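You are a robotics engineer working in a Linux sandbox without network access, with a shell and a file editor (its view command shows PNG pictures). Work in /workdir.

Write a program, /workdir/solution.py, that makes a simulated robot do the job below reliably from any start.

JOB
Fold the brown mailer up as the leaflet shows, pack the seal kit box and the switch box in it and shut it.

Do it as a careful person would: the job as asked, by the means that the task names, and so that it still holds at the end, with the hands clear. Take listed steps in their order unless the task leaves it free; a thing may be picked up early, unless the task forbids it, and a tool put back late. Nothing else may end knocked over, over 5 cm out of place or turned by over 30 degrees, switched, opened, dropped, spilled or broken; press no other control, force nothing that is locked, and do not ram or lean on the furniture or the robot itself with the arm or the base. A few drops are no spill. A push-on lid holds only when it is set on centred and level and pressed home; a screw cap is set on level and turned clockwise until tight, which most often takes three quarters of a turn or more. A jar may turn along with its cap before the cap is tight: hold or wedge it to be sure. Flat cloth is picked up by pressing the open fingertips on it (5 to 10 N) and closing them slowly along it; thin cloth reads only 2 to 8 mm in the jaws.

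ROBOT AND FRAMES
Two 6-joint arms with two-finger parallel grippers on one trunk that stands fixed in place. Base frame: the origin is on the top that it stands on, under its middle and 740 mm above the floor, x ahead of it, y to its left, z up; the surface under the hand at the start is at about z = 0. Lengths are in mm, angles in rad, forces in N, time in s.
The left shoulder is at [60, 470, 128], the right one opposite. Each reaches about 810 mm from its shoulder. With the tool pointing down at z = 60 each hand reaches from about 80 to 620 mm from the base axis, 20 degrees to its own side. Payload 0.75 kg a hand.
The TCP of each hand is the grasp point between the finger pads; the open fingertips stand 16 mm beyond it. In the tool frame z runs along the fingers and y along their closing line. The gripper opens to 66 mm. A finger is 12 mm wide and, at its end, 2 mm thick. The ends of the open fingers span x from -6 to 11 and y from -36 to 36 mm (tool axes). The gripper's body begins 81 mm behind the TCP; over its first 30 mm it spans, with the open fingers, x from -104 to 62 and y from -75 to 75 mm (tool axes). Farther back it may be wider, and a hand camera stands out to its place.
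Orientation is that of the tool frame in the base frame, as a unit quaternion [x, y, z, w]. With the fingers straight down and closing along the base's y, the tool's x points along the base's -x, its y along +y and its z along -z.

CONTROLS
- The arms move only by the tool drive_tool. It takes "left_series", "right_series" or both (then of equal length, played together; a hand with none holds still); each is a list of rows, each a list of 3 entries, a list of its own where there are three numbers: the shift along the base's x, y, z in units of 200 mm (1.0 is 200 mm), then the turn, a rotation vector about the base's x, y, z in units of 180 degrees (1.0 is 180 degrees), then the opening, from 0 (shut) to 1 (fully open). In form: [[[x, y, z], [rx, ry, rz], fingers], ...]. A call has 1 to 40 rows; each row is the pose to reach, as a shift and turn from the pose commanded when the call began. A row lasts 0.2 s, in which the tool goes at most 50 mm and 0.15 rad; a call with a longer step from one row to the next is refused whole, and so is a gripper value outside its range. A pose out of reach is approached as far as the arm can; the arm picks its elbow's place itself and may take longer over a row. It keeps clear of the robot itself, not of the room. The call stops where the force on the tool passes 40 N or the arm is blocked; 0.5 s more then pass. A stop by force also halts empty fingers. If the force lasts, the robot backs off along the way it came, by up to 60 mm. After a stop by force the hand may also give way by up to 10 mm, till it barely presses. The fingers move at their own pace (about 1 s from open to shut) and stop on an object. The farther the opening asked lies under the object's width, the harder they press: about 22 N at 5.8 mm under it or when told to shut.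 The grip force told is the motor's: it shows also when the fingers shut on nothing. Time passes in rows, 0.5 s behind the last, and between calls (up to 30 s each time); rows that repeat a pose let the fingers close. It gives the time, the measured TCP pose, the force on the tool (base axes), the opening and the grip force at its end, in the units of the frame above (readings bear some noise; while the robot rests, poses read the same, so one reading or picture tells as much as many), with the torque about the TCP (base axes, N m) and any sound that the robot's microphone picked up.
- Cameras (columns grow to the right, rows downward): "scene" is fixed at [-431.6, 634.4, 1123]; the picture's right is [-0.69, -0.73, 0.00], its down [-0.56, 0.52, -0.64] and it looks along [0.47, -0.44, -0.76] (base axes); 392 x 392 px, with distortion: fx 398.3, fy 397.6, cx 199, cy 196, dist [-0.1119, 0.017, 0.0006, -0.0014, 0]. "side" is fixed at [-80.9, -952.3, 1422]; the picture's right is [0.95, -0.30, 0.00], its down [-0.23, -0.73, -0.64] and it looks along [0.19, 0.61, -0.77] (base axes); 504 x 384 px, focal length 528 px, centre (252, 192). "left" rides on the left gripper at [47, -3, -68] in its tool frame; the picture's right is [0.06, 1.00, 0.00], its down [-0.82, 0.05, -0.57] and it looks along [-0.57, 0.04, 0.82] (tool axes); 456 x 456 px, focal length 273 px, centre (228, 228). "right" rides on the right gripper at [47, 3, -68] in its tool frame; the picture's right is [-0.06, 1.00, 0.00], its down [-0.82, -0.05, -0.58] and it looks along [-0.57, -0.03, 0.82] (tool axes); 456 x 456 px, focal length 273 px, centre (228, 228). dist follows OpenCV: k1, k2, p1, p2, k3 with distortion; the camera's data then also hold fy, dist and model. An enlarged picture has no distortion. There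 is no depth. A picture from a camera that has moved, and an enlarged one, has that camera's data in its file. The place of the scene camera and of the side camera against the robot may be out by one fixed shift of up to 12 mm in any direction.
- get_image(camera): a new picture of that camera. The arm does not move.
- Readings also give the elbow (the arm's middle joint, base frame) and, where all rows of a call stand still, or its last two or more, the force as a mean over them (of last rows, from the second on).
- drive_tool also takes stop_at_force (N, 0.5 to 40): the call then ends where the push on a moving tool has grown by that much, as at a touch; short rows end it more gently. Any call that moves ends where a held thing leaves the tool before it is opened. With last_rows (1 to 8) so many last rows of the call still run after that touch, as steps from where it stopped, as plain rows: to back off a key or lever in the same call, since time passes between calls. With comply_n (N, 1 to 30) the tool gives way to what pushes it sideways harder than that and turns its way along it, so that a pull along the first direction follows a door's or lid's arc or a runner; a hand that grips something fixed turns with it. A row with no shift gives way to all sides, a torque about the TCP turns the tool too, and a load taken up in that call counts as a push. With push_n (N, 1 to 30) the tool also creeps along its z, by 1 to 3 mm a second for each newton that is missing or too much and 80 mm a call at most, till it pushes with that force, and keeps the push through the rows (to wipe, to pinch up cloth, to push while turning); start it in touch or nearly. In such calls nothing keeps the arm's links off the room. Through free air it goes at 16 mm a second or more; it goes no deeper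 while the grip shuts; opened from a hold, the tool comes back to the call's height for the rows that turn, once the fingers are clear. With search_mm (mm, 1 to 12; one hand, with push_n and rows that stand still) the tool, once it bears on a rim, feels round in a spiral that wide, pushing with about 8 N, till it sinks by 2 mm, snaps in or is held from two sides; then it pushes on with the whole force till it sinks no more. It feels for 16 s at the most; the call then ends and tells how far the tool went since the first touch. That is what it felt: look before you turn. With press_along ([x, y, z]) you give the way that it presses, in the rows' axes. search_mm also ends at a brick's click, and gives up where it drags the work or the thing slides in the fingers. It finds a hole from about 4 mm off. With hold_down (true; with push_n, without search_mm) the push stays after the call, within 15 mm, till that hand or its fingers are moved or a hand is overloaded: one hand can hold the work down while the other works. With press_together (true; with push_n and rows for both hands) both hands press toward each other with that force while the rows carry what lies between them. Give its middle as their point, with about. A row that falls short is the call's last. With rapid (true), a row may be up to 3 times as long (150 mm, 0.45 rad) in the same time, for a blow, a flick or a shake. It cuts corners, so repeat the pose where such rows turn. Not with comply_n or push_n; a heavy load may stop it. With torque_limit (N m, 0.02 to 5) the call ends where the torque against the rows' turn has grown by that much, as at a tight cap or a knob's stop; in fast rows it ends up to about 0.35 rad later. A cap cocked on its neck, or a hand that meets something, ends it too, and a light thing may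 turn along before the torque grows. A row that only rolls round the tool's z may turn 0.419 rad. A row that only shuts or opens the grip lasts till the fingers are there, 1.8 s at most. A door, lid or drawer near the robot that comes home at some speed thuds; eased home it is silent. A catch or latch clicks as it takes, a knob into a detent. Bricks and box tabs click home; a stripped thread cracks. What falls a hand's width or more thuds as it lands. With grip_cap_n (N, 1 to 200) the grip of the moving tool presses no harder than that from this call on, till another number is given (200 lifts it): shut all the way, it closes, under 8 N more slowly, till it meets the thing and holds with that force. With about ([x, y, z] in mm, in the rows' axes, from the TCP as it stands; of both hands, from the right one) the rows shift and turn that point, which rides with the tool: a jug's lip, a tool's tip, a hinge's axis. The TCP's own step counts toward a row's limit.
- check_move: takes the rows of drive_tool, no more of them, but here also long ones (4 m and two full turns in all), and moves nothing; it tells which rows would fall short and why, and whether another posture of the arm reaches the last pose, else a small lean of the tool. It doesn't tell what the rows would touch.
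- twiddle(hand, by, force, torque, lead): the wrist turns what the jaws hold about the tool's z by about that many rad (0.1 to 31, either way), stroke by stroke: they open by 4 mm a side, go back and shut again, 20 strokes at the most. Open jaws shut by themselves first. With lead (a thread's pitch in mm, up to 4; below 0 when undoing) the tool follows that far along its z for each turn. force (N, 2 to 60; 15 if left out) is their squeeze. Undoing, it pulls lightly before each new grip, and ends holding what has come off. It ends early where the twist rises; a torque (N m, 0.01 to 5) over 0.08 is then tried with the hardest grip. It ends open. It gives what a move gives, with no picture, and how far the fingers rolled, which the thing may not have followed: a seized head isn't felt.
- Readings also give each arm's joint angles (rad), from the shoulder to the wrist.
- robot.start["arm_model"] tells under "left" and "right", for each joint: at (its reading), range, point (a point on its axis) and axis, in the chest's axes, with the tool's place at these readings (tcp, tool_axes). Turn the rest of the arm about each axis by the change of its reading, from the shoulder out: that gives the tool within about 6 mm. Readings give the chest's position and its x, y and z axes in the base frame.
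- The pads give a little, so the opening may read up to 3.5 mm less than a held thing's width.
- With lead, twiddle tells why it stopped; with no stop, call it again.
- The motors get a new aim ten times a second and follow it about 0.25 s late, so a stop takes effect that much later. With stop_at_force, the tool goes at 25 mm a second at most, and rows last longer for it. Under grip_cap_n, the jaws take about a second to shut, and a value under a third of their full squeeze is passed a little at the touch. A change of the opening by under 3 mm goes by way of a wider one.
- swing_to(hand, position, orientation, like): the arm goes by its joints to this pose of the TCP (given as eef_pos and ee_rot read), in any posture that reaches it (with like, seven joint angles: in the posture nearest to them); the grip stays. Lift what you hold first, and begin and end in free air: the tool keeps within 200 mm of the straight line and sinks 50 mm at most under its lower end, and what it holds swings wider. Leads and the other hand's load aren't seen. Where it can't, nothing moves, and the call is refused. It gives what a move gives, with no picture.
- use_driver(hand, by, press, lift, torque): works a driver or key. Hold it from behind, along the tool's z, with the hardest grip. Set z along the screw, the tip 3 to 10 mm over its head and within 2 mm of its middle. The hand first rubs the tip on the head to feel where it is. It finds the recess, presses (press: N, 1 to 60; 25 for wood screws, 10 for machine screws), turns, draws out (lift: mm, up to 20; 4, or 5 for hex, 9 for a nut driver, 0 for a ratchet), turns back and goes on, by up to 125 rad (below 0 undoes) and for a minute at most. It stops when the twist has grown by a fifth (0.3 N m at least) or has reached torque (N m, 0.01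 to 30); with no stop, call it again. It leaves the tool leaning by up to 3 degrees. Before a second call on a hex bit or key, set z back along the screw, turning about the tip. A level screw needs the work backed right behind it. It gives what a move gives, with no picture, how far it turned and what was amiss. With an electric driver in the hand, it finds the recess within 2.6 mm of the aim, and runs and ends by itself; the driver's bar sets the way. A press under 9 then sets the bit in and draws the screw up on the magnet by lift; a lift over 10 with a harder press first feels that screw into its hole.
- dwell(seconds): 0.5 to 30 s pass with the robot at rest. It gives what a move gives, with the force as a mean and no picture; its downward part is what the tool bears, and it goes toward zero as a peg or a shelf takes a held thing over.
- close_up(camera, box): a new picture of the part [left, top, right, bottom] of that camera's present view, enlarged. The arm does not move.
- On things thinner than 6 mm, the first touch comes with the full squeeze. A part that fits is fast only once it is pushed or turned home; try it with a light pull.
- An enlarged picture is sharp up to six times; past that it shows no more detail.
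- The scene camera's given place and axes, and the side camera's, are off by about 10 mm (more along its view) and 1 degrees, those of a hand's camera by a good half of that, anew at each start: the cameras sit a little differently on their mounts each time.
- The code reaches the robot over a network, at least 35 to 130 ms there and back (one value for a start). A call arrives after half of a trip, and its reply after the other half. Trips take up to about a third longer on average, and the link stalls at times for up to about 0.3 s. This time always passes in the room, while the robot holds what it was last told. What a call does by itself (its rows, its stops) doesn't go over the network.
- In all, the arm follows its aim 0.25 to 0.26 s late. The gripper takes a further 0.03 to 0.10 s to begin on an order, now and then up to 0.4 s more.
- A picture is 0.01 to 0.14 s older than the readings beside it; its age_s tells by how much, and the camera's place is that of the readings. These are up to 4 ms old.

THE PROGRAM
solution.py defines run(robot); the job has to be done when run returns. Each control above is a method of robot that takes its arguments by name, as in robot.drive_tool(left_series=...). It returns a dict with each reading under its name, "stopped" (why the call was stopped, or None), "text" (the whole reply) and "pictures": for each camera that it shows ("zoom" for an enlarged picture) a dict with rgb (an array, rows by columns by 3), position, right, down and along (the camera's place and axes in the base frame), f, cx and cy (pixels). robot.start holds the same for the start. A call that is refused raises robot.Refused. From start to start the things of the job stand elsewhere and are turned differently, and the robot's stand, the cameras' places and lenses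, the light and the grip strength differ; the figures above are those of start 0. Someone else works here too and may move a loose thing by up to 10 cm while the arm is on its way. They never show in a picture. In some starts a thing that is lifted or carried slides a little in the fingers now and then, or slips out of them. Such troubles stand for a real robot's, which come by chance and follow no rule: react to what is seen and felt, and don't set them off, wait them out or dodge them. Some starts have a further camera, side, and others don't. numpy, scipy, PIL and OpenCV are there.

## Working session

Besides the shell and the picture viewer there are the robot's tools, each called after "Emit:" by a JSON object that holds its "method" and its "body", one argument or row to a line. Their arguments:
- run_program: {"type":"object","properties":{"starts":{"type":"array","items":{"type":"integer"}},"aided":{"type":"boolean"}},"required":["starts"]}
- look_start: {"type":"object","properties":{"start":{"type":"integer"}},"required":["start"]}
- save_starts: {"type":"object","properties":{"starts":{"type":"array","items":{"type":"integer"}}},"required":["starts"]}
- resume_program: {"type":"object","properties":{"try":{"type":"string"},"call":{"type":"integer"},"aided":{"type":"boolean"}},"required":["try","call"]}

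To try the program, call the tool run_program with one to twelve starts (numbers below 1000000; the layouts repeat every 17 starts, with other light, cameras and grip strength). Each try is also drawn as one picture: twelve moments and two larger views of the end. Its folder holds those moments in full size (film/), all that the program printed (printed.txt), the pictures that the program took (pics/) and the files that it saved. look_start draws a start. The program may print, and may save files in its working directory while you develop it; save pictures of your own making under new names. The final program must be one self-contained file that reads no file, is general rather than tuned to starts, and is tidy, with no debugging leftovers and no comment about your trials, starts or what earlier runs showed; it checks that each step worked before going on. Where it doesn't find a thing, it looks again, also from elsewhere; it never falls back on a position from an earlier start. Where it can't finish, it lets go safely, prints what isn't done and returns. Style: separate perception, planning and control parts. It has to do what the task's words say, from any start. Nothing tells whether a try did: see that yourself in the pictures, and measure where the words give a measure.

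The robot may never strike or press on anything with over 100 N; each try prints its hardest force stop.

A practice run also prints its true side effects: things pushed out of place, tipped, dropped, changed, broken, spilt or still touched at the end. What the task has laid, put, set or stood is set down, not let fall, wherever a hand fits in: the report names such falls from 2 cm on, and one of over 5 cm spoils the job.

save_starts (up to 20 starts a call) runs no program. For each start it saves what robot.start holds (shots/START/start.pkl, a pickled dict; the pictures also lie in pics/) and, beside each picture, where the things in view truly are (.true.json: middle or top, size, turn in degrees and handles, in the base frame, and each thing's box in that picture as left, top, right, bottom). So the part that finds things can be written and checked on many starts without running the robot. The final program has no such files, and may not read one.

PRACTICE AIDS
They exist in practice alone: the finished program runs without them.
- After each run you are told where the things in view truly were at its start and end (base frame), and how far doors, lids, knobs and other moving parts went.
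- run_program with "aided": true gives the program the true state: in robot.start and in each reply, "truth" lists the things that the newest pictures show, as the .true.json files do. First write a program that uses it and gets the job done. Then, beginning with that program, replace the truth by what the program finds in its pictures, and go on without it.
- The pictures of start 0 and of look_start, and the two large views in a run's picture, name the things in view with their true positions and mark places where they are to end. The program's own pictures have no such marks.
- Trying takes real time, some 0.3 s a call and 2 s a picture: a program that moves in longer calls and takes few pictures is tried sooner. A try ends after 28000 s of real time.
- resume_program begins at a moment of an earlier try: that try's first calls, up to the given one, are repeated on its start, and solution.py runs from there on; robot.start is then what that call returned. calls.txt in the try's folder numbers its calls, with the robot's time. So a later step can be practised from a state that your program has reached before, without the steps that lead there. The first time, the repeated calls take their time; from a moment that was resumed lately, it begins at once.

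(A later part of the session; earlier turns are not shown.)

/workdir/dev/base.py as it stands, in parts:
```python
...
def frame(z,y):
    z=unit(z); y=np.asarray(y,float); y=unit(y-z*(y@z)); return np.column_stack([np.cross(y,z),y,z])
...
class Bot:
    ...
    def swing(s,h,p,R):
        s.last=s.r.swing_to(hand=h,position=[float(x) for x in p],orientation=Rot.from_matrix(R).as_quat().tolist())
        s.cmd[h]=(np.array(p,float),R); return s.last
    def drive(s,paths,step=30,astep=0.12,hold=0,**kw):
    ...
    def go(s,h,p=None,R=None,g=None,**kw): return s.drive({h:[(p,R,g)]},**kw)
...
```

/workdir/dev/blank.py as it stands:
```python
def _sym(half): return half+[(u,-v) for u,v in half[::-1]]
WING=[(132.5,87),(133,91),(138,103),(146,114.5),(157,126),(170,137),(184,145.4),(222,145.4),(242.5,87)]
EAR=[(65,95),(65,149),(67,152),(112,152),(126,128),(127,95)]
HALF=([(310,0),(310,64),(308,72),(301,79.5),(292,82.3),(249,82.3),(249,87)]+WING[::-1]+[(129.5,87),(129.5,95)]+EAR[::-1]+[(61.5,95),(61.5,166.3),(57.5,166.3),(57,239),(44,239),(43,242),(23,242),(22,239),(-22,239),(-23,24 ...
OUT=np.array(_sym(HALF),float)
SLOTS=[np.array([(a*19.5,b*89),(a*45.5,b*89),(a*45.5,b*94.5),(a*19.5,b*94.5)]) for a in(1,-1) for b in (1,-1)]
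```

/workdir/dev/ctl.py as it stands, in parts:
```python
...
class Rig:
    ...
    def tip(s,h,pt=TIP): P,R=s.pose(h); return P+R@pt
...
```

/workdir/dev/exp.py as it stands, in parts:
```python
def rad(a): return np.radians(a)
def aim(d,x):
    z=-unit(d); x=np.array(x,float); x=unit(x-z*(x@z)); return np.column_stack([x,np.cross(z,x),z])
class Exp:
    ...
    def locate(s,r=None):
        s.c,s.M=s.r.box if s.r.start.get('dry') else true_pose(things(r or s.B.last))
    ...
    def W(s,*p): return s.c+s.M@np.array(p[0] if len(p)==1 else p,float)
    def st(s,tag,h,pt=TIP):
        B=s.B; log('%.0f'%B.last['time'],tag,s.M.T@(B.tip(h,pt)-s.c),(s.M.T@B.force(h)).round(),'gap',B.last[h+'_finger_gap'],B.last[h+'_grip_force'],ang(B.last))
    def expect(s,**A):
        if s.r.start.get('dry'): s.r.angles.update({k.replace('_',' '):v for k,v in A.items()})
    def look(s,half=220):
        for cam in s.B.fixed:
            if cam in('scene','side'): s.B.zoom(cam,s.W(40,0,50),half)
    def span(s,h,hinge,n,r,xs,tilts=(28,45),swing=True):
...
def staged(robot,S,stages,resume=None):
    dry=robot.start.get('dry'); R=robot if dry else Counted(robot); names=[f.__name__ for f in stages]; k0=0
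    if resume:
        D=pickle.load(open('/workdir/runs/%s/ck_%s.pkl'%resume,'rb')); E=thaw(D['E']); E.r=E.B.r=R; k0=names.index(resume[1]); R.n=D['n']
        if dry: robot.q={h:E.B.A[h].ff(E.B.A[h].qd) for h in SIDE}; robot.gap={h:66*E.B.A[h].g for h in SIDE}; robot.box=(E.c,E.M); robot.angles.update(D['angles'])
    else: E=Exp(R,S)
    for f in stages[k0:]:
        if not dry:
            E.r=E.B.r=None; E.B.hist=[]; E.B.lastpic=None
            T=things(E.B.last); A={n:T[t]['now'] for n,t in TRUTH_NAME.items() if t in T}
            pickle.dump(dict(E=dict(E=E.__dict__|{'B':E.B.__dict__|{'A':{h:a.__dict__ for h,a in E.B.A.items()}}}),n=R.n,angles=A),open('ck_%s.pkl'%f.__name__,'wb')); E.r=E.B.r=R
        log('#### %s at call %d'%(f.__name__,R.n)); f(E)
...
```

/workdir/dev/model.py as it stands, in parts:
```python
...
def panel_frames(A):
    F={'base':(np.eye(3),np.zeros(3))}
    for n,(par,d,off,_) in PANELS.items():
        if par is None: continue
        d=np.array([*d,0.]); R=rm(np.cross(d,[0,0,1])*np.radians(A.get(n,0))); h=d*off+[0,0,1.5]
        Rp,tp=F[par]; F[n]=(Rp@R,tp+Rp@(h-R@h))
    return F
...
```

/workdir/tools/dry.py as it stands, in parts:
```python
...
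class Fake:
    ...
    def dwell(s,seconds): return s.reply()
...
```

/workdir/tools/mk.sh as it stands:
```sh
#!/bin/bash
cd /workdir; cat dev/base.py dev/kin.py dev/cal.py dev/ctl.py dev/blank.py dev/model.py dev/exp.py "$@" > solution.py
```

View /workdir/view/a.png

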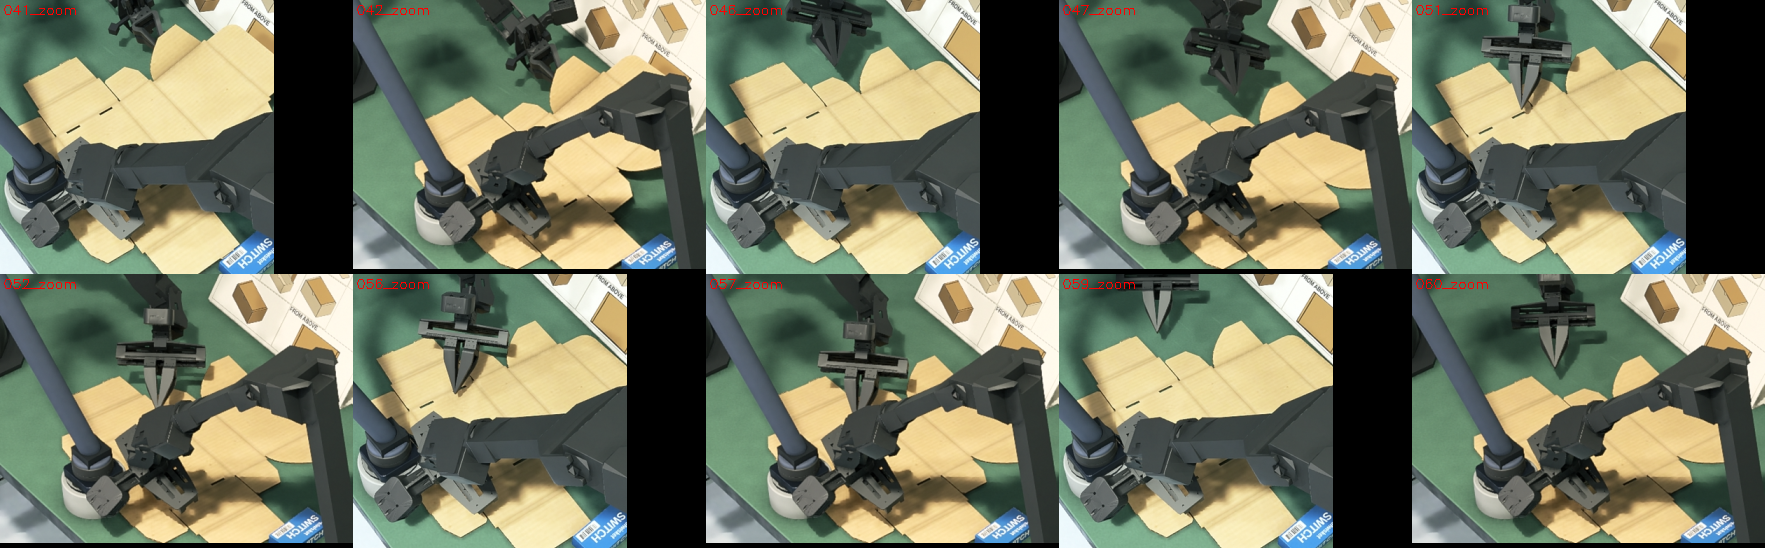

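```bash
cd /workdir; ls start0/pics pics view shots/0 shots/0/pics runs/017_start8 runs/017_start8/film; python tools/layouts.py; cat shots/0/pics/*scene.true.json | head -c 3000
```

```text
pics:

runs/017_start8:
calls.txt
ck_s_back.pkl
ck_s_drag.pkl
ck_s_end.pkl
ck_s_span.pkl
film
film.png
log.txt
pics
printed.txt
solution.py

runs/017_start8/film:
00_0s.png
01_5s.png
02_12s.png
03_22s.png
04_28s.png
05_36s.png
06_42s.png
07_47s.png
08_55s.png
09_67s.png
10_81s.png
11_81s.png

shots/0:
pics
start.pkl

shots/0/pics:
000_left.json
000_left.png
000_left.true.json
000_right.json
000_right.png
000_right.true.json
000_scene.json
000_scene.png
000_scene.true.json
000_side.json
000_side.png
000_side.true.json

start0/pics:
000_left.json
000_left.png
000_right.json
000_right.png
000_scene.json
000_scene.png
000_side.json
000_side.png

view:
a.png
all_scene.png
all_side.png
0 [143. 189.] -27 ([557.0, 275.0], -80.0) [([547.0, -54.0], -113.0), ([108.0, -165.0], 169.0)]
1 [ 82. 182.] -11 ([551.0, 142.0], -89.0) [([326.0, -86.0], -62.0), ([188.0, -144.0], 117.0)]
2 [ 82. 188.] 11 ([553.0, 84.0], -87.0) [([211.0, -99.0], 115.0), ([132.0, -270.0], -127.0)]
3 [125. 156.] -15 ([551.0, 41.0], -90.0) [([416.0, -326.0], 2.0), ([240.0, -191.0], -142.0)]
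4 [162. 155.] 4 ([592.0, 127.0], -91.0) [([463.0, -213.0], 146.0), ([209.0, -170.0], -57.0)]
5 [125. 182.] -11 ([555.0, 252.0], -84.0) [([406.0, -217.0], -101.0), ([340.0, -40.0], -179.0)]
6 [112. 167.] -15 ([527.0, 259.0], -93.0) [([366.0, -305.0], 7.0), ([299.0, -63.0], 157.0)]
7 [141. 142.] -17 ([601.0, 129.0], -91.0) [([421.0, 5.0], -151.0), ([334.0, -280.0], -82.0)]
8 [133.  65.] 7 ([556.0, 91.0], -102.0) [([520.0, -277.0], 65.0), ([172.0, -226.0], 140.0)]
9 [132. 111.] -4 ([561.0, 190.0], -89.0) [([592.0, -302.0], -86.0), ([360.0, -72.0], 12.0)]
10 [ 98. 174.] 29 ([554.0, 166.0], -86.0) [([350.0, -30.0], 21.0), ([353.0, -274.0], -153.0)]
11 [149. 117.] 17 ([542.0, 269.0], -80.0) [([509.0, -143.0], 15.0), ([363.0, -149.0], 144.0)]
12 [117. 144.] 6 ([550.0, 92.0], -105.0) [([609.0, -262.0], 22.0), ([283.0, -120.0], -173.0)]
13 [150. 200.] -35 ([610.0, 148.0], -90.0) [([365.0, -125.0], -134.0), ([147.0, -182.0], 30.0)]
14 [252. -17.] 148 None [([119.0, 280.0], 3.0), ([182.0, 430.0], 98.0)]
15 [174. 175.] -14 None [([343.0, -131.0], 17.0), ([274.0, -260.0], 27.0)]
16 [ 84. 179.] -34 ([588.0, 90.0], -89.0) [([416.0, -77.0], -118.0), ([265.0, -206.0], -25.0)]
{"time_s": 0.0, "things": [{"name": "brown mailer", "centre": [143.0, 189.0, 2.0], "size": [196.0, 123.0, 3.0], "yaw": -117.0, "tilt": 0, "foot_top_z": [0.0, 3.0], "box": [146, 224, 212, 269]}, {"name": "seal kit box", "centre": [547.0, -54.0, 10.0], "size": [100.0, 50.0, 20.0], "yaw": -113.0, "tilt": 0, "foot_top_z": [0.0, 20.0], "box": [144, 138, 171, 156]}, {"name": "brown mailer inside", "top": [146.0, 187.0, 3.0], "size": [152.0, 96.0], "yaw": -117.0}, {"name": "switch box", "centre": [108.0, -165.0, 11.0], "size": [85.0, 45.0, 21.0], "yaw": 169.0, "tilt": 0, "foot_top_z": [0.0, 21.0], "box": [245, 182, 269, 205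]}, {"name": "brown mailer right lid wing", "centre": [260.0, 1.0, 2.0], "handles": [[259.0, -27.0, 2.0]], "moves": "turns", "axis": [-0.89, 0.46, 0.0], "pivot": [270.0, 25.0, 2.0], "now": 0.0, "shut_open": [90.0, 0.0], "box": [186, 187, 205, 209]}, {"name": "brown mailer tuck flap", "centre": [391.0, 60.0, 2.0], "handles": [[411.0, 50.0, 2.0]], "moves": "turns", "axis": [-0.46, -0.89, 0.0], "pivot": [364.0, 74.0, 2.0], "now": -0.0, "shut_open": [90.0, 0.0], "box": [138, 174, 183, 194]}, {"name": "brown mailer lid", "centre": [311.0, 101.0, 2.0], "moves": "turns", "axis": [-0.46, -0.89, 0.0], "pivot": [258.0, 129.0, 2.0], "now": -0.0, "shut_open": [90.0, 0.0], "box": [139, 185, 194, 220]}, {"name": "brown mailer right back ear", "centre": [170.0, 37.0, 2.0], "handles": [[156.0, 19.0, 2.0]], "moves": "turns", "axis": [-0.89, 0.46, 0.0], "pivot": [185.0, 60.0, 2.0], "now": 0.0, "shut_open": [90.0, 0.0], "box": [196, 208, 216, 224]}, {"name": "mailer leaflet", "centre": [557.0, 275.0, 133.0], "size": [420.0, 193.0, 265.0], "yaw": -80.0, "tilt": 0, "foot_top_z": [0.0, 265.0], "box": [7, 98, 144, 241]}, {"name": "brown mailer back wall", "centre": [228.0, 145.0, 2.0], "moves": "turns", "axis": [-0.46, -0.89, 0.0], "pivot": [197.0, 160.0, 2.0], "now": -0.0, "shut_open": [90.0, 0.0], "box": [142, 209, 201, 236]}, {"name": "brown mailer left lid wing", "centre": [363.0, 201.0, 2.0], "handles": [[386.0, 218.0, 2.0]], "moves": "turns", "axis": [0.89, -0.46, 0.0], "pivot": [350.0, 179.0, 2.0], "now": 0.0, "shut_open": [90.0, 0.0], "box": [124, 196, 145, 220]}, {"name": "brown mailer left inner wall", "centre": [238.0, 372.0, 2.0], "handles": [[250.0, 395.0, 2.0]], "moves": "turns", "axis": [0.89, -0.46, 0.0], "pivot": [223.0, 342.0, 2.0], "now": 0.0, "shut_open": [90.0, 0.0], "box":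 [111, 243, 130, 276]}, {"name": "brown mailer left back ear", "centre": [283.0, 254.0, 2.0], "handles": [[289.0, 275.0, 2.0]], "moves": "turns", "axis": [0.89, -0.46, 0.0], "pivot": [272.0, 229.0, 2.0], "now": 0.0, "shut_open": [90.0, 0.0], "box": [128, 222, 147, 240]}, {"name": "brown mailer left wall top", "centre": [221.0, 340.0, 2.0], "moves": "turns", "axis": [0.89, -0.46, 0.0], "pivot": [219.0, 336.0, 2.0], "now": 0.0, "shut_open": [90.0, 0.0], "box": [123, 242, 131, 273]}, {"name": "brown mailer left outer wall", "centre": [204.0, 306.0, 2.0], "moves": "turns"
```

View /workdir/runs/017_start8/film.png

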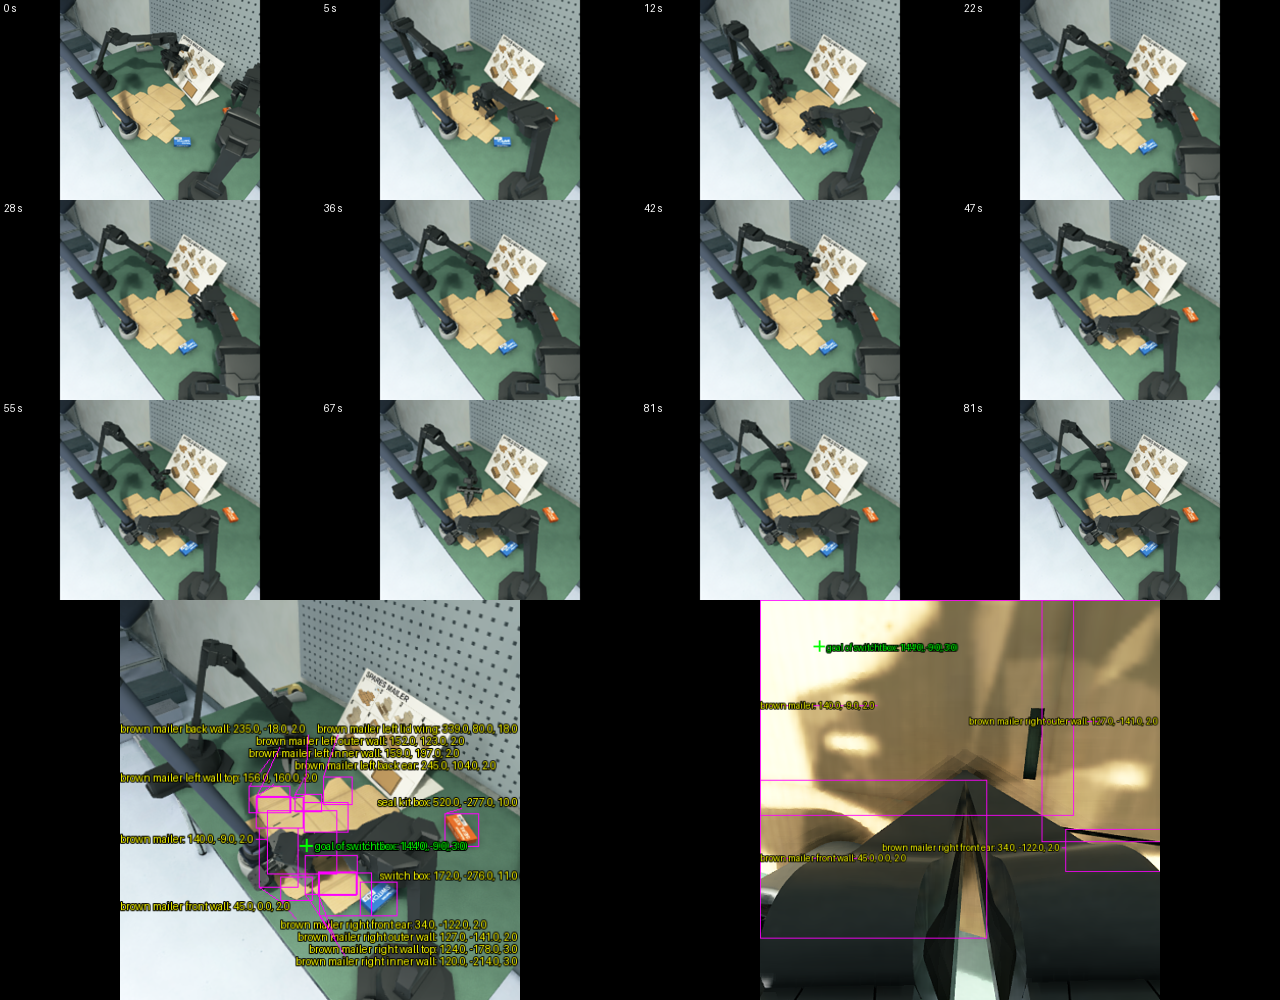

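```bash
cd /workdir; cat >> dev/exp.py <<'EOF'
def pinch_pose(E,hinge,n,xs,th,r):
    n=np.array([*n,0.]); d=n*np.cos(rad(th))+np.array([0,0,np.sin(rad(th))])
    return E.W(np.array([*hinge,1.5])+d*r),E.M@aim(d,(*xs,0))
EOF
cat > dev/e8.py <<'EOF'
def s_span(E):
    E.B.swing('right',[250,-250,200],frame([0,0,-1],[0,1,0]))
    E.span('left',(-61.5,35),(-1,0),67.5,(0,-1)); E.expect(front=20); E.locate()
def s_pinch(E):
    B=E.B; h='left'; pp=lambda th,r: pinch_pose(E,(-61.5,35),(-1,0),(0,-1),th,r)
    B.drive({h:[(*pp(80,110),1),(*pp(42,90),1),(*pp(42,38),1)]}); E.st('fork',h)
    B.go(h,None,None,0,hold=5,grip_cap_n=200); E.st('pinched',h); cur=42
    for mx,dw in [(75,0),(95,0),(115,0),(115,20),(130,0),(130,0),(146,0),(146,20)]:
        way=[pp(a,37) for a in np.linspace(cur,mx,int((mx-cur)/7)+2)[1:]]
        B.drive({h:way},astep=.14,hold=1); E.st('max%d'%mx,h)
        if mx in(95,146) and not dw: E.look(130)
        if dw: B.last=E.r.dwell(seconds=dw); E.st('dwelt',h)
        cur=.65*(mx-17)+5; way=[pp(a,37) for a in np.linspace(mx,cur,int((mx-cur)/7)+2)[1:]]
        B.drive({h:way},astep=.14); B.go(h,None,None,.8,hold=4); E.st('   free',h); E.locate()
        B.go(h,*pp(cur,38)); B.go(h,None,None,0,hold=5)
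    B.go(h,None,None,.8,hold=4); B.go(h,*pp(cur,110)); B.last=E.r.dwell(seconds=20); E.st('end',h)
def s_end(E): pass
def run(robot): staged(robot,4,[s_span,s_pinch,s_end])
EOF
tools/mk.sh dev/e8.py; python tools/dry.py 4 | cut -c1-170 | awk 'NR<26 || NR>55'
```

```text
1 swing  r q=[ 0.9 -0.2  1.8 -0.1  1.6  0.8] marg 0.65 |q4| 1.55 step 0.00 
2 swing  l q=[ 1.6 -0.2  2.2 -0.1  1.1 -3. ] marg 0.06 |q4| 1.12 step 0.00 
3 drive6  l q=[ 1.6  0.   2.3 -0.1  0.8 -3. ] marg 0.06 |q4| 0.80 step 0.07 
4 drive3  l q=[ 1.6  0.   2.3 -0.1  0.8 -3. ] marg 0.07 |q4| 0.80 step 0.01 
5 drive1  l q=[ 1.6  0.   2.3 -0.1  0.8 -3. ] marg 0.05 |q4| 0.79 step 0.02 
6 drive2  l q=[ 1.6  0.   2.3 -0.1  0.8 -3. ] marg 0.05 |q4| 0.79 step 0.00 
7 drive4  l q=[1.2 0.1 2.3 0.5 1.  2.6] marg -0.03 |q4| 0.79 step 6.09 
8 drive1  l q=[1.2 0.  2.3 0.5 1.  2.6] marg 0.49 |q4| 0.98 step 0.05 
9 drive2  l q=[ 1.2 -0.   2.2  0.5  1.1  2.6] marg 0.44 |q4| 1.00 step 0.03 
10 drive8  l q=[ 1.6  0.   2.3 -0.1  0.8 -3. ] marg -0.07 |q4| 0.80 step 6.13 
11 drive3  l q=[ 1.6  0.   2.3 -0.1  0.8 -3. ] marg 0.07 |q4| 0.80 step 0.01 
12 drive1  l q=[ 1.6  0.   2.3 -0.1  0.8 -3. ] marg 0.05 |q4| 0.79 step 0.02 
13 drive2  l q=[ 1.6  0.   2.3 -0.1  0.8 -3. ] marg 0.05 |q4| 0.79 step 0.00 
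14 drive6  l q=[1.1 0.2 2.2 0.7 1.2 2.3] marg -0.02 |q4| 0.79 step 6.07 
15 drive1  l q=[1.1 0.2 2.2 0.7 1.2 2.3] marg 0.76 |q4| 1.18 step 0.05 
16 drive2  l q=[1.1 0.1 2.2 0.7 1.3 2.3] marg 0.71 |q4| 1.21 step 0.03 
17 drive8  l q=[ 1.6 -0.2  2.1 -0.   1.1 -3.1] marg -0.06 |q4| 1.09 step 6.18 
18 drive12  l q=[ 2.   0.3  2.2 -0.7  1.3 -2.2] marg -0.00 |q4| 1.13 step 0.13 
19 drive6  l q=[ 2.   0.3  2.2 -0.7  1.3 -2.2] marg 0.89 |q4| 1.29 step 0.00 front:11(l.finger)
20 drive6  l q=[ 1.7 -0.1  2.3 -0.3  1.  -2.8] marg 0.28 |q4| 0.97 step 0.16 
21 drive5  l q=[ 2.   0.3  2.1 -0.7  1.3 -2.2] marg 0.28 |q4| 0.97 step 0.16 
22 drive5  l q=[ 2.   0.3  2.1 -0.7  1.3 -2.2] marg 0.88 |q4| 1.29 step 0.00 
23 drive1  l q=[ 2.   0.3  2.1 -0.7  1.3 -2.2] marg 0.88 |q4| 1.29 step 0.01 
24 drive6  l q=[ 2.   0.3  2.1 -0.7  1.3 -2.2] marg 0.88 |q4| 1.30 step 0.00 
25 drive9  l q=[ 1.4 -0.   2.2  0.1  0.9  3. ] marg -0.08 |q4| 0.93 step 6.09 
56 drive9  l q=[ 1.5 -0.1  2.3 -0.   0.9  3.1] marg -0.09 |q4| 0.93 step 0.18 
57 drive5  l q=[ 1.5 -0.1  2.3 -0.   0.9  3.1] marg -0.09 |q4| 0.93 step 0.00 
58 drive1  l q=[ 1.5 -0.1  2.2 -0.   0.9  3.1] marg -0.09 |q4| 0.93 step 0.01 
59 drive6  l q=[ 1.5 -0.1  2.2 -0.   0.9  3.1] marg -0.09 |q4| 0.94 step 0.00 
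60 drive5  l q=[ 1.5 -0.1  2.2 -0.   0.9  3.1] marg -0.09 |q4| 0.94 step 0.00 
61 drive4  l q=[ 1.5 -0.2  2.1 -0.   1.2  3.1] marg -0.09 |q4| 0.94 step 0.07 
```

```bash
cd /workdir; sed -i 's/(0,-1)/(0,1)/g' dev/e8.py; tools/mk.sh dev/e8.py; python tools/dry.py 4 | cut -c1-170 | awk '$0~/:|UNRE/ || NR<4'
```

```text
1 swing  r q=[ 0.9 -0.2  1.8 -0.1  1.6  0.8] marg 0.65 |q4| 1.55 step 0.00 
2 swing  l q=[ 1.6 -0.2  2.1 -0.1  1.1  0.1] marg 0.96 |q4| 1.12 step 0.00 
3 drive6  l q=[ 1.6  0.   2.3 -0.1  0.8  0.2] marg 0.82 |q4| 0.80 step 0.07 
18 drive12  l q=[ 2.   0.3  2.1 -0.7  1.3  1. ] marg 0.74 |q4| 1.13 step 0.13 mast:39(l.d405)
19 drive6  l q=[ 2.   0.3  2.1 -0.7  1.3  1. ] marg 0.90 |q4| 1.30 step 0.00 front:11(l.finger)
21 drive5  l q=[ 2.   0.3  2.1 -0.7  1.3  1. ] marg 0.87 |q4| 0.97 step 0.16 mast:39(l.d405)
22 drive5  l q=[ 2.   0.3  2.1 -0.7  1.3  1. ] marg 0.90 |q4| 1.29 step 0.00 mast:39(l.d405)
23 drive1  l q=[ 2.   0.3  2.1 -0.7  1.3  1. ] marg 0.90 |q4| 1.29 step 0.01 mast:39(l.d405)
24 drive6  l q=[ 2.   0.3  2.1 -0.7  1.3  1. ] marg 0.90 |q4| 1.30 step 0.00 mast:39(l.d405)
26 drive6  l q=[ 1.9  0.1  2.2 -0.6  1.1  0.8] marg 0.87 |q4| 0.93 step 0.19 mast:39(l.d405)
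27 drive5  l q=[ 1.9  0.1  2.2 -0.6  1.1  0.8] marg 0.93 |q4| 1.15 step 0.00 mast:39(l.d405)
28 drive1  l q=[ 1.9  0.1  2.2 -0.6  1.2  0.8] marg 0.93 |q4| 1.15 step 0.02 mast:39(l.d405)
29 drive6  l q=[ 1.9  0.1  2.2 -0.6  1.2  0.8] marg 0.93 |q4| 1.15 step 0.00 mast:39(l.d405)
```

Emit:
{"method": "run_program", "body": {
  "starts": [4],
  "aided": true
}}

```text
start 4: the program ran to its end; ended at 181 s after 68 calls; force stops 0; side effects: none; picture: runs/018_start4/film.png
truly, at the start (base frame, mm): brown mailer middle [162.0, 155.0, 2.0], turned -86.0 degrees; seal kit box middle [463.0, -213.0, 10.0], turned 146.0 degrees; brown mailer inside top [166.0, 155.0, 3.0], turned -86.0 degrees; switch box middle [209.0, -170.0, 11.0], turned -57.0 degrees; brown mailer lid middle [351.0, 169.0, 2.0], turned to -0.0 degrees (shut 90.0, open 0.0); brown mailer tuck flap middle [441.0, 176.0, 2.0], turned to -0.0 degrees (shut 90.0, open 0.0); brown mailer right lid wing middle [360.0, 57.0, 2.0], turned to 0.0 degrees (shut 90.0, open 0.0); mailer leaflet middle [592.0, 127.0, 133.0], turned -91.0 degrees; brown mailer left lid wing middle [343.0, 281.0, 2.0], turned to 0.0 degrees (shut 90.0, open 0.0); brown mailer back wall middle [257.0, 162.0, 2.0], turned to -0.0 degrees (shut 90.0, open 0.0); brown mailer right back ear middle [265.0, 40.0, 2.0], turned to 0.0 degrees (shut 90.0, open 0.0); brown mailer left back ear middle [247.0, 284.0, 2.0], turned to 0.0 degrees (shut 90.0, open 0.0); brown mailer right inner wall middle [177.0, -51.0, 2.0], turned to 0.0 degrees (shut 90.0, open 0.0); brown mailer right wall top middle [175.0, -15.0, 2.0], turned to 0.0 degrees (shut 90.0, open 0.0); brown mailer right outer wall middle [172.0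, 23.0, 2.0], turned to 0.0 degrees (shut 90.0, open 0.0); brown mailer left outer wall middle [152.0, 287.0, 2.0], turned to 0.0 degrees (shut 90.0, open 0.0)
truly, at the end (base frame, mm): brown mailer middle [180.0, 150.0, 2.0], turned -87.0 degrees; seal kit box middle [463.0, -213.0, 10.0], turned 146.0 degrees; brown mailer inside top [184.0, 151.0, 3.0], turned -87.0 degrees; switch box middle [209.0, -170.0, 11.0], turned -57.0 degrees; brown mailer front wall middle [116.0, 147.0, 35.0], turned to 85.1 degrees (shut 90.0, open 0.0); brown mailer left front ear middle [108.0, 269.0, 34.0], turned to -1.0 degrees (shut 90.0, open 0.0); brown mailer left outer wall middle [172.0, 283.0, 2.0], turned to 0.0 degrees (shut 90.0, open 0.0); brown mailer right front ear middle [122.0, 24.0, 34.0], turned to -1.0 degrees (shut 90.0, open 0.0); brown mailer left wall top middle [170.0, 320.0, 2.0], turned to 0.0 degrees (shut 90.0, open 0.0); brown mailer back wall middle [276.0, 156.0, 2.0], turned to 0.0 degrees (shut 90.0, open 0.0); brown mailer right outer wall middle [188.0, 18.0, 2.0], turned to 0.0 degrees (shut 90.0, open 0.0); brown mailer left back ear middle [267.0, 278.0, 2.0], turned to 0.3 degrees (shut 90.0, open 0.0); brown mailer left inner wall middle [168.0, 357.0, 2.0], turned to -0.0 degrees (shut 90.0, open 0.0); brown mailer right wall top middle [190.0, -19.0, 2.0], turned to 0.0 degrees (shut 90.0, open 0.0); brown mailer right back ear middle [281.0, 33.0, 2.0], turned to 0.0 degrees (shut 90.0, open 0.0); brown mailer right inner wall middle [192.0, -56.0, 2.0], turned to 0.0 degrees (shut 90.0, open 0.0)
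truly, parts that move: brown mailer lid turns from 90 (shut) to 0 (open) degrees: -0 at the start, -0 to -0 on the way, -0 at the end; brown mailer tuck flap turns from 90 (shut) to 0 (open) degrees: -0 at the start, -0 to -0 on the way, -0 at the end; brown mailer right lid wing turns from 90 (shut) to 0 (open) degrees: 0 at the start, 0 to 0 on the way, 0 at the end; brown mailer left lid wing turns from 90 (shut) to 0 (open) degrees: 0 at the start, 0 to 0 on the way, 0 at the end; brown mailer back wall turns from 90 (shut) to 0 (open) degrees: -0 at the start, -0.1 to 0.7 on the way, 0 at the end; brown mailer right back ear turns from 90 (shut) to 0 (open) degrees: 0 at the start, 0 to 0 on the way, 0 at the end; brown mailer left back ear turns from 90 (shut) to 0 (open) degrees: 0 at the start, 0 to 0.3 on the way, 0.3 at the end; brown mailer right inner wall turns from 90 (shut) to 0 (open) degrees: 0 at the start, 0 to 0 on the way, 0 at the end
```

```bash
cd /workdir; cat runs/018*/log.txt
```

```text
#### s_span at call 0
5 hover [-66.6  35.    3.9] [-0. -1.  2.] gap 65.7 0.2 M[162, 155, 2] -86 t0 
6 in [-61.6  34.9   3.1] [-1. -1.  2.] gap 65.7 0.0 M[163, 155, 2] -86 t0 
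7 load [-61.4  36.1   1.6] [-1.  1. 21.] gap 65.6 0.0 M[164, 155, 2] -86 t0 
8 grip [-61.2  35.8   1.4] [-1.  3. 21.] gap 65.5 7.6 M[164, 155, 2] -86 t0 
10 amax [-60.   37.1   2. ] [-5.  5. 11.] gap 65.2 7.1 M[164, 155, 2] -86 t0 fw=27
11 open [-60.9  34.3   9.4] [-0.  1. -3.] gap 66.1 0.0 M[165, 155, 2] -86 t0 fw=7.1
12 up [-62.3  34.4  30.9] [-1. -0. -4.] gap 66.1 0.0 M[165, 155, 2] -86 t0 fw=7.1
15 hover [-66.4  35.6   2.9] [ 0. -1.  3.] gap 66.1 0.0 M[165, 155, 2] -86 t0 fw=7.1
16 in [-61.5  35.4   3. ] [ 0. -1.  2.] gap 66.1 0.2 M[166, 155, 2] -87 t0 fw=7
17 load [-61.9  36.    1.9] [-2. -2. 21.] gap 66.0 0.1 M[166, 155, 2] -87 t0 fw=7
18 grip [-61.3  36.5   1.5] [-2.  0. 21.] gap 65.3 7.5 M[166, 155, 2] -87 t0 fw=7
20 amax [-59.9  36.4   2. ] [-5.  2. 14.] gap 64.6 4.8 M[167, 155, 2] -87 t0 fw=50
21 open [-60.6  34.8   9.4] [ 0.  1. -4.] gap 65.9 0.1 M[168, 155, 2] -87 t0 fw=21
22 up [-62.6  34.4  29.9] [ 0.  1. -3.] gap 65.9 0.1 M[168, 155, 2] -87 t0 fw=21
#### s_pinch at call 17
27 fork [-90.   35.4  26.7] [-1. -0.  2.] gap 65.9 0.0 M[168, 155, 2] -87 t0 fw=21
30 pinched [-87.8  35.4  26.5] [-2.  1.  6.] gap 2.0 28.0 M[175, 155, 2] -87 t0 fw=38
32 max75 [-70.2  35.3  39.2] [-1. -4.  4.] gap 2.2 27.8 M[175, 155, 2] -87 t0 fw=70
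36    free [-88.8  34.2  27.8] [ 0. -1. -0.] gap 52.5 0.0 M[173, 155, 2] -87 t0 fw=33
42 max95 [-57.6  33.6  40.4] [-1.  5.  4.] gap 2.2 27.3 M[175, 153, 2] -88 t0 fw=92 lbe=0.3 low=0.4
47    free [-83.   33.1  33.1] [0. 0. 0.] gap 53.0 0.0 M[175, 153, 2] -87 t0 fw=46 lbe=0.3 low=0.3
53 max115 [-43.5  32.6  37.9] [-1.  4.  5.] gap 1.9 27.7 M[176, 152, 2] -88 t0 fw=114 lbe=0.3 low=0.3
58    free [-75.4  33.4  38. ] [-0.  2.  0.] gap 53.0 0.0 M[177, 154, 2] -87 t0 fw=57 lbe=0.3 low=0.3
64 max115 [-42.1  32.7  39.1] [0. 5. 7.] gap 2.2 27.6 M[179, 151, 2] -88 t0 fw=113 lbe=0.3
84 dwelt [-42.   32.   39.1] [1. 3. 8.] gap 1.9 28.4 M[179, 151, 2] -88 t0 fw=114 lbe=0.3
89    free [-75.7  32.3  39.4] [ 0.  0. -1.] gap 52.4 0.1 M[179, 152, 2] -87 t0 fw=67 lbe=0.3
95 max130 [-36.2  34.   31.8] [-1.  3.  1.] gap 2.0 28.0 M[179, 153, 2] -88 t0 fw=128 lbe=0.3
100    free [-69.2  34.2  39.6] [ 0.  1. -1.] gap 52.8 0.0 M[179, 153, 2] -87 t0 fw=70 lbe=0.3
106 max130 [-36.1  33.4  32.8] [-1.  3.  5.] gap 1.8 27.8 M[178, 150, 2] -87 t0 fw=129 lbe=0.3
111    free [-70.5  33.1  41.3] [ 0.  0. -0.] gap 53.2 0.1 M[179, 151, 2] -87 t0 fw=72 lbe=0.3
117 max146 [-31.5  34.   26.4] [-6.  6.  8.] gap 2.7 27.8 M[179, 152, 2] -87 t0 fw=140 lbe=0.3 lfe=-4.8 rfe=-4.8
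122    free [-62.9  34.2  40.2] [ 0.  1. -1.] gap 52.3 0.0 M[179, 152, 2] -87 t0 fw=78 lbe=0.3 lfe=-1 rfe=-1
128 max146 [-31.8  33.9  26.4] [-4.  2.  8.] gap 2.7 28.0 M[179, 150, 2] -87 t0 fw=140 lbe=0.3 lfe=-5.3 rfe=-5.3
149 dwelt [-30.   32.9  24.5] [-2.  1.  4.] gap 1.9 27.9 M[180, 149, 2] -87 t0 fw=143 lbe=0.3 lfe=-13 rfe=-13
154    free [-62.9  35.2  39.6] [ 0. -3. -0.] gap 53.1 0.0 M[179, 150, 2] -87 t0 fw=85 lbe=0.3 lfe=-1 rfe=-1
181 end [-65.4  32.2 116.7] [ 1. -2. -1.] gap 52.8 0.1 M[180, 150, 2] -87 t0 fw=85 lbe=0.3 lfe=-1 rfe=-1
#### s_end at call 68
```

```bash
cd /workdir; python - <<'EOF'
s=open('dev/exp.py').read()
s=s.replace("k0=names.index(resume[1]);","k0=names.index(resume[1]) if resume[1] in names and resume[1]!='s_end' else 0;")
s+='''
def on_panel(E,name,A,pt,d,xs=1,box=None):
    """tool pose that holds a panel at pt (flat coordinates), the body lying toward d in the panel's plane"""
    c,M=box or (E.c,E.M); R,t=panel_frames({k.replace('_',' '):v for k,v in A.items()})[name]; d=np.array([*d,0.])
    return c+M@(t+R@[*pt,1.5]),M@R@aim(d,xs*np.cross([0,0,1],d))
def tween(keys,n):
    out=[]
    for a,b in zip(keys,keys[1:]):
        k=max(1,int(np.ceil(np.abs(np.subtract(b,a)).max()/n))); out+=[np.add(a,np.subtract(b,a)*j/k) for j in range(1,k+1)]
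    return out
'''
open('dev/exp.py','w').write(s)
EOF
cat > dev/e9.py <<'EOF'
def s_earspan(E):
    E.locate(); E.B.go('left',E.W(-40,60,170))
    E.span('left',(90,95),(0,1),57,(1,0)); E.expect(left_back_ear=22); E.locate()
def s_back(E):
    B=E.B; h='left'; be=rad(38); d=(np.sin(be),np.cos(be)); p0=np.array([93.5,131])
    def pp(th,ep,back=0,box=None): return on_panel(E,'left back ear',dict(back=th,left_back_ear=ep),p0+back*np.array(d),d,1,box)
    B.drive({h:[(*pp(0,75,70),1),(*pp(0,48,50),1),(*pp(0,48),1)]}); E.st('fork',h)
    B.go(h,None,None,0,hold=5,grip_cap_n=200); E.st('pinched',h)
    for keys in ([(0,48),(20,40)],[(20,40),(45,20)],[(45,20),(70,5),(90,0)]):
        E.expect(back=keys[-1][0],left_back_ear=keys[-1][1]); B.drive({h:[pp(*k) for k in tween(keys,6)]},astep=.14); E.st(str(keys[-1]),h)
    E.look(200); box=(np.array([230,0,0.]),np.eye(3))
    B.go(h,*pp(90,0,0,box),step=10); E.c,E.M=box
    if E.r.start.get('dry'): E.r.box=box
    E.st('moved',h); E.expect(back=140,left_back_ear=-15)
    B.drive({h:[pp(*k) for k in tween([(90,0),(115,-5),(142,-15)],6)]},astep=.14); E.st('over',h); E.look(200)
    for k in range(2): B.last=E.r.dwell(seconds=20); E.st('dwell',h)
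    E.expect(back=88,left_back_ear=0); B.drive({h:[pp(*k) for k in tween([(142,-15),(115,-5),(88,0)],6)]},astep=.14)
    B.go(h,None,None,.5,hold=4); E.st('free',h); B.go(h,*pp(88,0,60)); E.st('away',h); E.look(200)
def s_end(E): pass
def run(robot): staged(robot,4,[s_earspan,s_back,s_end],('018_start4','s_end'))
EOF
tools/mk.sh dev/e9.py; python tools/dry.py 4 20,22,24,26 | cut -c1-190 | awk '$0~/:|UNRE/ || NR<4|| NR>17'
```

```text
69 drive4  l q=[ 1.3 -0.3  2.  -0.   1.4 -0.2] marg 0.80 |q4| 1.20 step 0.05 
70 swing  l q=[ 0.7 -0.2  2.2  0.   1.1 -2.3] marg 0.71 |q4| 1.08 step 0.00 
71 drive6  l q=[ 0.7 -0.   2.4  0.   0.7 -2.4] marg 0.69 |q4| 0.74 step 0.08 
86 drive39  l q=[ 0.2  0.3  2.1  0.7  1.4 -0.4] marg 0.51 |q4| 1.12 step 0.12 
87 drive6  l q=[ 0.2  0.3  2.1  0.7  1.4 -0.4] marg 0.83 |q4| 1.36 step 0.00 
88 drive4  l q=[ 0.2  0.1  2.4  0.8  1.1 -0.7] marg 0.75 |q4| 1.15 step 0.09 
89 drive5  l q=[ 0.1  0.   2.5  1.1  1.1 -1.5] marg 0.56 |q4| 1.06 step 0.15 
90 drive9  l q=[ 0.1 -0.2  2.8  1.3  0.9 -2.5] marg 0.32 |q4| 0.91 step 0.13 left wing:10(l.d405)
91 drive17  l q=[ 0.7  0.2  2.3  1.6  0.7 -2.3] marg 0.32 |q4| 0.67 step 0.05 back:4(l.rail) lid:0(l.rail) left wing:0(l.rail)
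92 drive10  l q=[0.9 0.1 2.6 2.8 0.6 2.2] marg -0.08 |q4| 0.52 step 6.08 left wing:9(l.d405)
93 drive10  l q=[ 0.6  0.2  2.3  1.6  0.7 -2.2] marg -0.08 |q4| 0.52 step 6.09 left wing:9(l.d405) left back ear:11(l.finger)
94 drive5  l q=[ 0.6  0.2  2.3  1.6  0.7 -2.2] marg 0.80 |q4| 0.70 step 0.00 left wing:9(l.d405)
95 drive3  l q=[ 0.5 -0.   2.4  1.3  0.8 -2.1] marg 0.72 |q4| 0.70 step 0.09 
```

```bash
cd /workdir; python - <<'EOF'
s=open('dev/e9.py').read()
s=s.replace("B.drive({h:[(*pp(0,75,70),1),(*pp(0,48,50),1)","B.go(h,B.tip(h)+[0,0,90]); B.swing(h,*pp(0,60,170),flip=1); B.drive({h:[(*pp(0,48,50),1)")
s=s.replace("B.go(h,*pp(90,0,0,box),step=10); E.c,E.M=box\n    if E.r.start.get('dry'): E.r.box=box","if E.r.start.get('dry'): E.r.box=box\n    B.go(h,*pp(90,0,0,box),step=10); E.c,E.M=box")
open('dev/e9.py','w').write(s)
EOF
tools/mk.sh dev/e9.py; python tools/dry.py 4 20,22,24,26 | cut -c1-190 | awk '$0~/:|UNRE/ || NR>17'
```

```text
86 drive5  l q=[ 0.8 -0.3  1.9 -0.   1.5 -2.3] marg 0.74 |q4| 1.12 step 0.08 
87 swing  l q=[ 0.1  0.3  1.6 -2.6 -1.9  3.1] marg -0.06 |q4| 1.89 step 0.00 leaflet:22(l.d405)
88 drive10  l q=[ 0.2  0.3  2.1 -2.4 -1.4  2.7] marg -0.06 |q4| 1.39 step 0.10 leaflet:38(l.d405)
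89 drive6  l q=[ 0.2  0.3  2.1 -2.4 -1.4  2.7] marg 0.32 |q4| 1.39 step 0.00 
90 drive4  l q=[ 0.2  0.1  2.4 -2.3 -1.2  2.4] marg 0.32 |q4| 1.17 step 0.09 
91 drive5  l q=[ 0.1  0.   2.5 -2.1 -1.1  1.7] marg 0.56 |q4| 1.09 step 0.15 
92 drive9  l q=[ 0.1 -0.2  2.8 -1.8 -0.9  0.6] marg 0.32 |q4| 0.93 step 0.13 left wing:10(l.d405)
93 drive17  l q=[ 0.7  0.2  2.3 -1.6 -0.7  0.9] marg 0.32 |q4| 0.69 step 0.05 left wing:7(l.d405) left back ear:11(l.finger)
94 drive10  l q=[ 0.9  0.1  2.6 -0.3 -0.6 -1. ] marg 0.52 |q4| 0.55 step 0.20 left wing:9(l.d405)
95 drive10  l q=[ 0.6  0.2  2.3 -1.6 -0.7  0.9] marg 0.52 |q4| 0.55 step 0.21 left wing:9(l.d405) left back ear:11(l.finger)
96 drive5  l q=[ 0.6  0.2  2.3 -1.6 -0.7  0.9] marg 0.80 |q4| 0.73 step 0.00 left wing:9(l.d405)
97 drive3  l q=[ 0.5 -0.   2.4 -1.8 -0.8  1.1] marg 0.72 |q4| 0.73 step 0.09 
```

```bash
cd /workdir; sed -i 's/B.swing(h,\*pp(0,60,170),flip=1)/B.swing(h,*pp(25,48,110),flip=1)/' dev/e9.py
tools/mk.sh dev/e9.py; python tools/dry.py 4 20,22,24,26 | cut -c1-190 | awk 'NR>17 && NR<22'
```

```text
86 drive5  l q=[ 0.8 -0.3  1.9 -0.   1.5 -2.3] marg 0.74 |q4| 1.12 step 0.08 
87 swing  l q=[ 0.1 -0.1  2.2 -2.6 -1.4  2.7] marg 0.35 |q4| 1.44 step 0.00 
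88 drive8  l q=[ 0.2  0.3  2.1 -2.4 -1.4  2.7] marg 0.27 |q4| 1.39 step 0.09 
89 drive6  l q=[ 0.2  0.3  2.1 -2.4 -1.4  2.7] marg 0.32 |q4| 1.39 step 0.00 
```

Emit:
{"method": "resume_program", "body": {
  "try": "018_start4",
  "call": 68,
  "aided": true
}}

```text
start 4: the program ran to its end; ended at 277 s after 37 calls; force stops 0; side effects: none; picture: runs/019_start4/film.png
truly, at the start (base frame, mm): brown mailer middle [162.0, 155.0, 2.0], turned -86.0 degrees; seal kit box middle [463.0, -213.0, 10.0], turned 146.0 degrees; brown mailer inside top [166.0, 155.0, 3.0], turned -86.0 degrees; switch box middle [209.0, -170.0, 11.0], turned -57.0 degrees; brown mailer lid middle [351.0, 169.0, 2.0], turned to -0.0 degrees (shut 90.0, open 0.0); brown mailer tuck flap middle [441.0, 176.0, 2.0], turned to -0.0 degrees (shut 90.0, open 0.0); brown mailer right lid wing middle [360.0, 57.0, 2.0], turned to 0.0 degrees (shut 90.0, open 0.0); mailer leaflet middle [592.0, 127.0, 133.0], turned -91.0 degrees; brown mailer left lid wing middle [343.0, 281.0, 2.0], turned to 0.0 degrees (shut 90.0, open 0.0); brown mailer back wall middle [257.0, 162.0, 2.0], turned to -0.0 degrees (shut 90.0, open 0.0); brown mailer right back ear middle [265.0, 40.0, 2.0], turned to 0.0 degrees (shut 90.0, open 0.0); brown mailer left back ear middle [247.0, 284.0, 2.0], turned to 0.0 degrees (shut 90.0, open 0.0); brown mailer right inner wall middle [177.0, -51.0, 2.0], turned to 0.0 degrees (shut 90.0, open 0.0); brown mailer right wall top middle [175.0, -15.0, 2.0], turned to 0.0 degrees (shut 90.0, open 0.0); brown mailer right outer wall middle [172.0, 23.0, 2.0], turned to 0.0 degrees (shut 90.0, open 0.0); brown mailer left outer wall middle [152.0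, 287.0, 2.0], turned to 0.0 degrees (shut 90.0, open 0.0)
truly, at the end (base frame, mm): brown mailer middle [222.0, 5.0, 11.0], turned -95.0 degrees; seal kit box middle [463.0, -213.0, 10.0], turned 146.0 degrees; brown mailer inside top [226.0, 5.0, 13.0], turned -95.0 degrees; switch box middle [226.0, -179.0, 11.0], turned -57.0 degrees; brown mailer left back ear middle [298.0, 124.0, 35.0], turned to 8.1 degrees (shut 90.0, open 0.0); brown mailer left lid wing middle [323.0, 118.0, 128.0], turned to 0.3 degrees (shut 90.0, open 0.0); brown mailer left inner wall middle [240.0, 211.0, 2.0], turned to 1.1 degrees (shut 90.0, open 0.0); brown mailer left wall top middle [237.0, 174.0, 2.0], turned to 1.1 degrees (shut 90.0, open 0.0); brown mailer left outer wall middle [234.0, 137.0, 3.0], turned to 2.2 degrees (shut 90.0, open 0.0); brown mailer left front ear middle [168.0, 135.0, 35.0], turned to -0.9 degrees (shut 90.0, open 0.0); brown mailer right lid wing middle [303.0, -105.0, 144.0], turned to 0.4 degrees (shut 90.0, open 0.0); brown mailer lid middle [313.0, 7.0, 136.0], turned to 0.0 degrees (shut 90.0, open 0.0); brown mailer back wall middle [291.0, 2.0, 44.0], turned to 77.1 degrees (shut 90.0, open 0.0); brown mailer right inner wall middle [204.0, -200.0, 29.0], turned to -0.6 degrees (shut 90.0, open 0.0); brown mailer right back ear middle [281.0, -120.0, 52.0], turned to -1.3 degrees (shut 90.0, open 0.0); brown mailer right wall top middle [207.0, -163.0, 26.0], turned to -0.7 degrees (shut 90.0, open 0.0)
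truly, parts that move: brown mailer lid turns from 90 (shut) to 0 (open) degrees: -0 at the start, -0.1 to 0.1 on the way, 0 at the end; brown mailer tuck flap turns from 90 (shut) to 0 (open) degrees: -0 at the start, -0 to -0 on the way, 0 at the end; brown mailer right lid wing turns from 90 (shut) to 0 (open) degrees: 0 at the start, 0 to 0.4 on the way, 0.4 at the end; brown mailer left lid wing turns from 90 (shut) to 0 (open) degrees: 0 at the start, 0 to 0.3 on the way, 0.3 at the end; brown mailer back wall turns from 90 (shut) to 0 (open) degrees: -0 at the start, -0.1 to 135.5 on the way, 77.1 at the end; brown mailer right back ear turns from 90 (shut) to 0 (open) degrees: 0 at the start, -1.8 to 0.5 on the way, -1.3 at the end; brown mailer left back ear turns from 90 (shut) to 0 (open) degrees: 0 at the start, -1.1 to 53.5 on the way, 8.1 at the end; brown mailer right inner wall turns from 90 (shut) to 0 (open) degrees: 0 at the start, -0.6 to 0.1 on the way, -0.6 at the end
```

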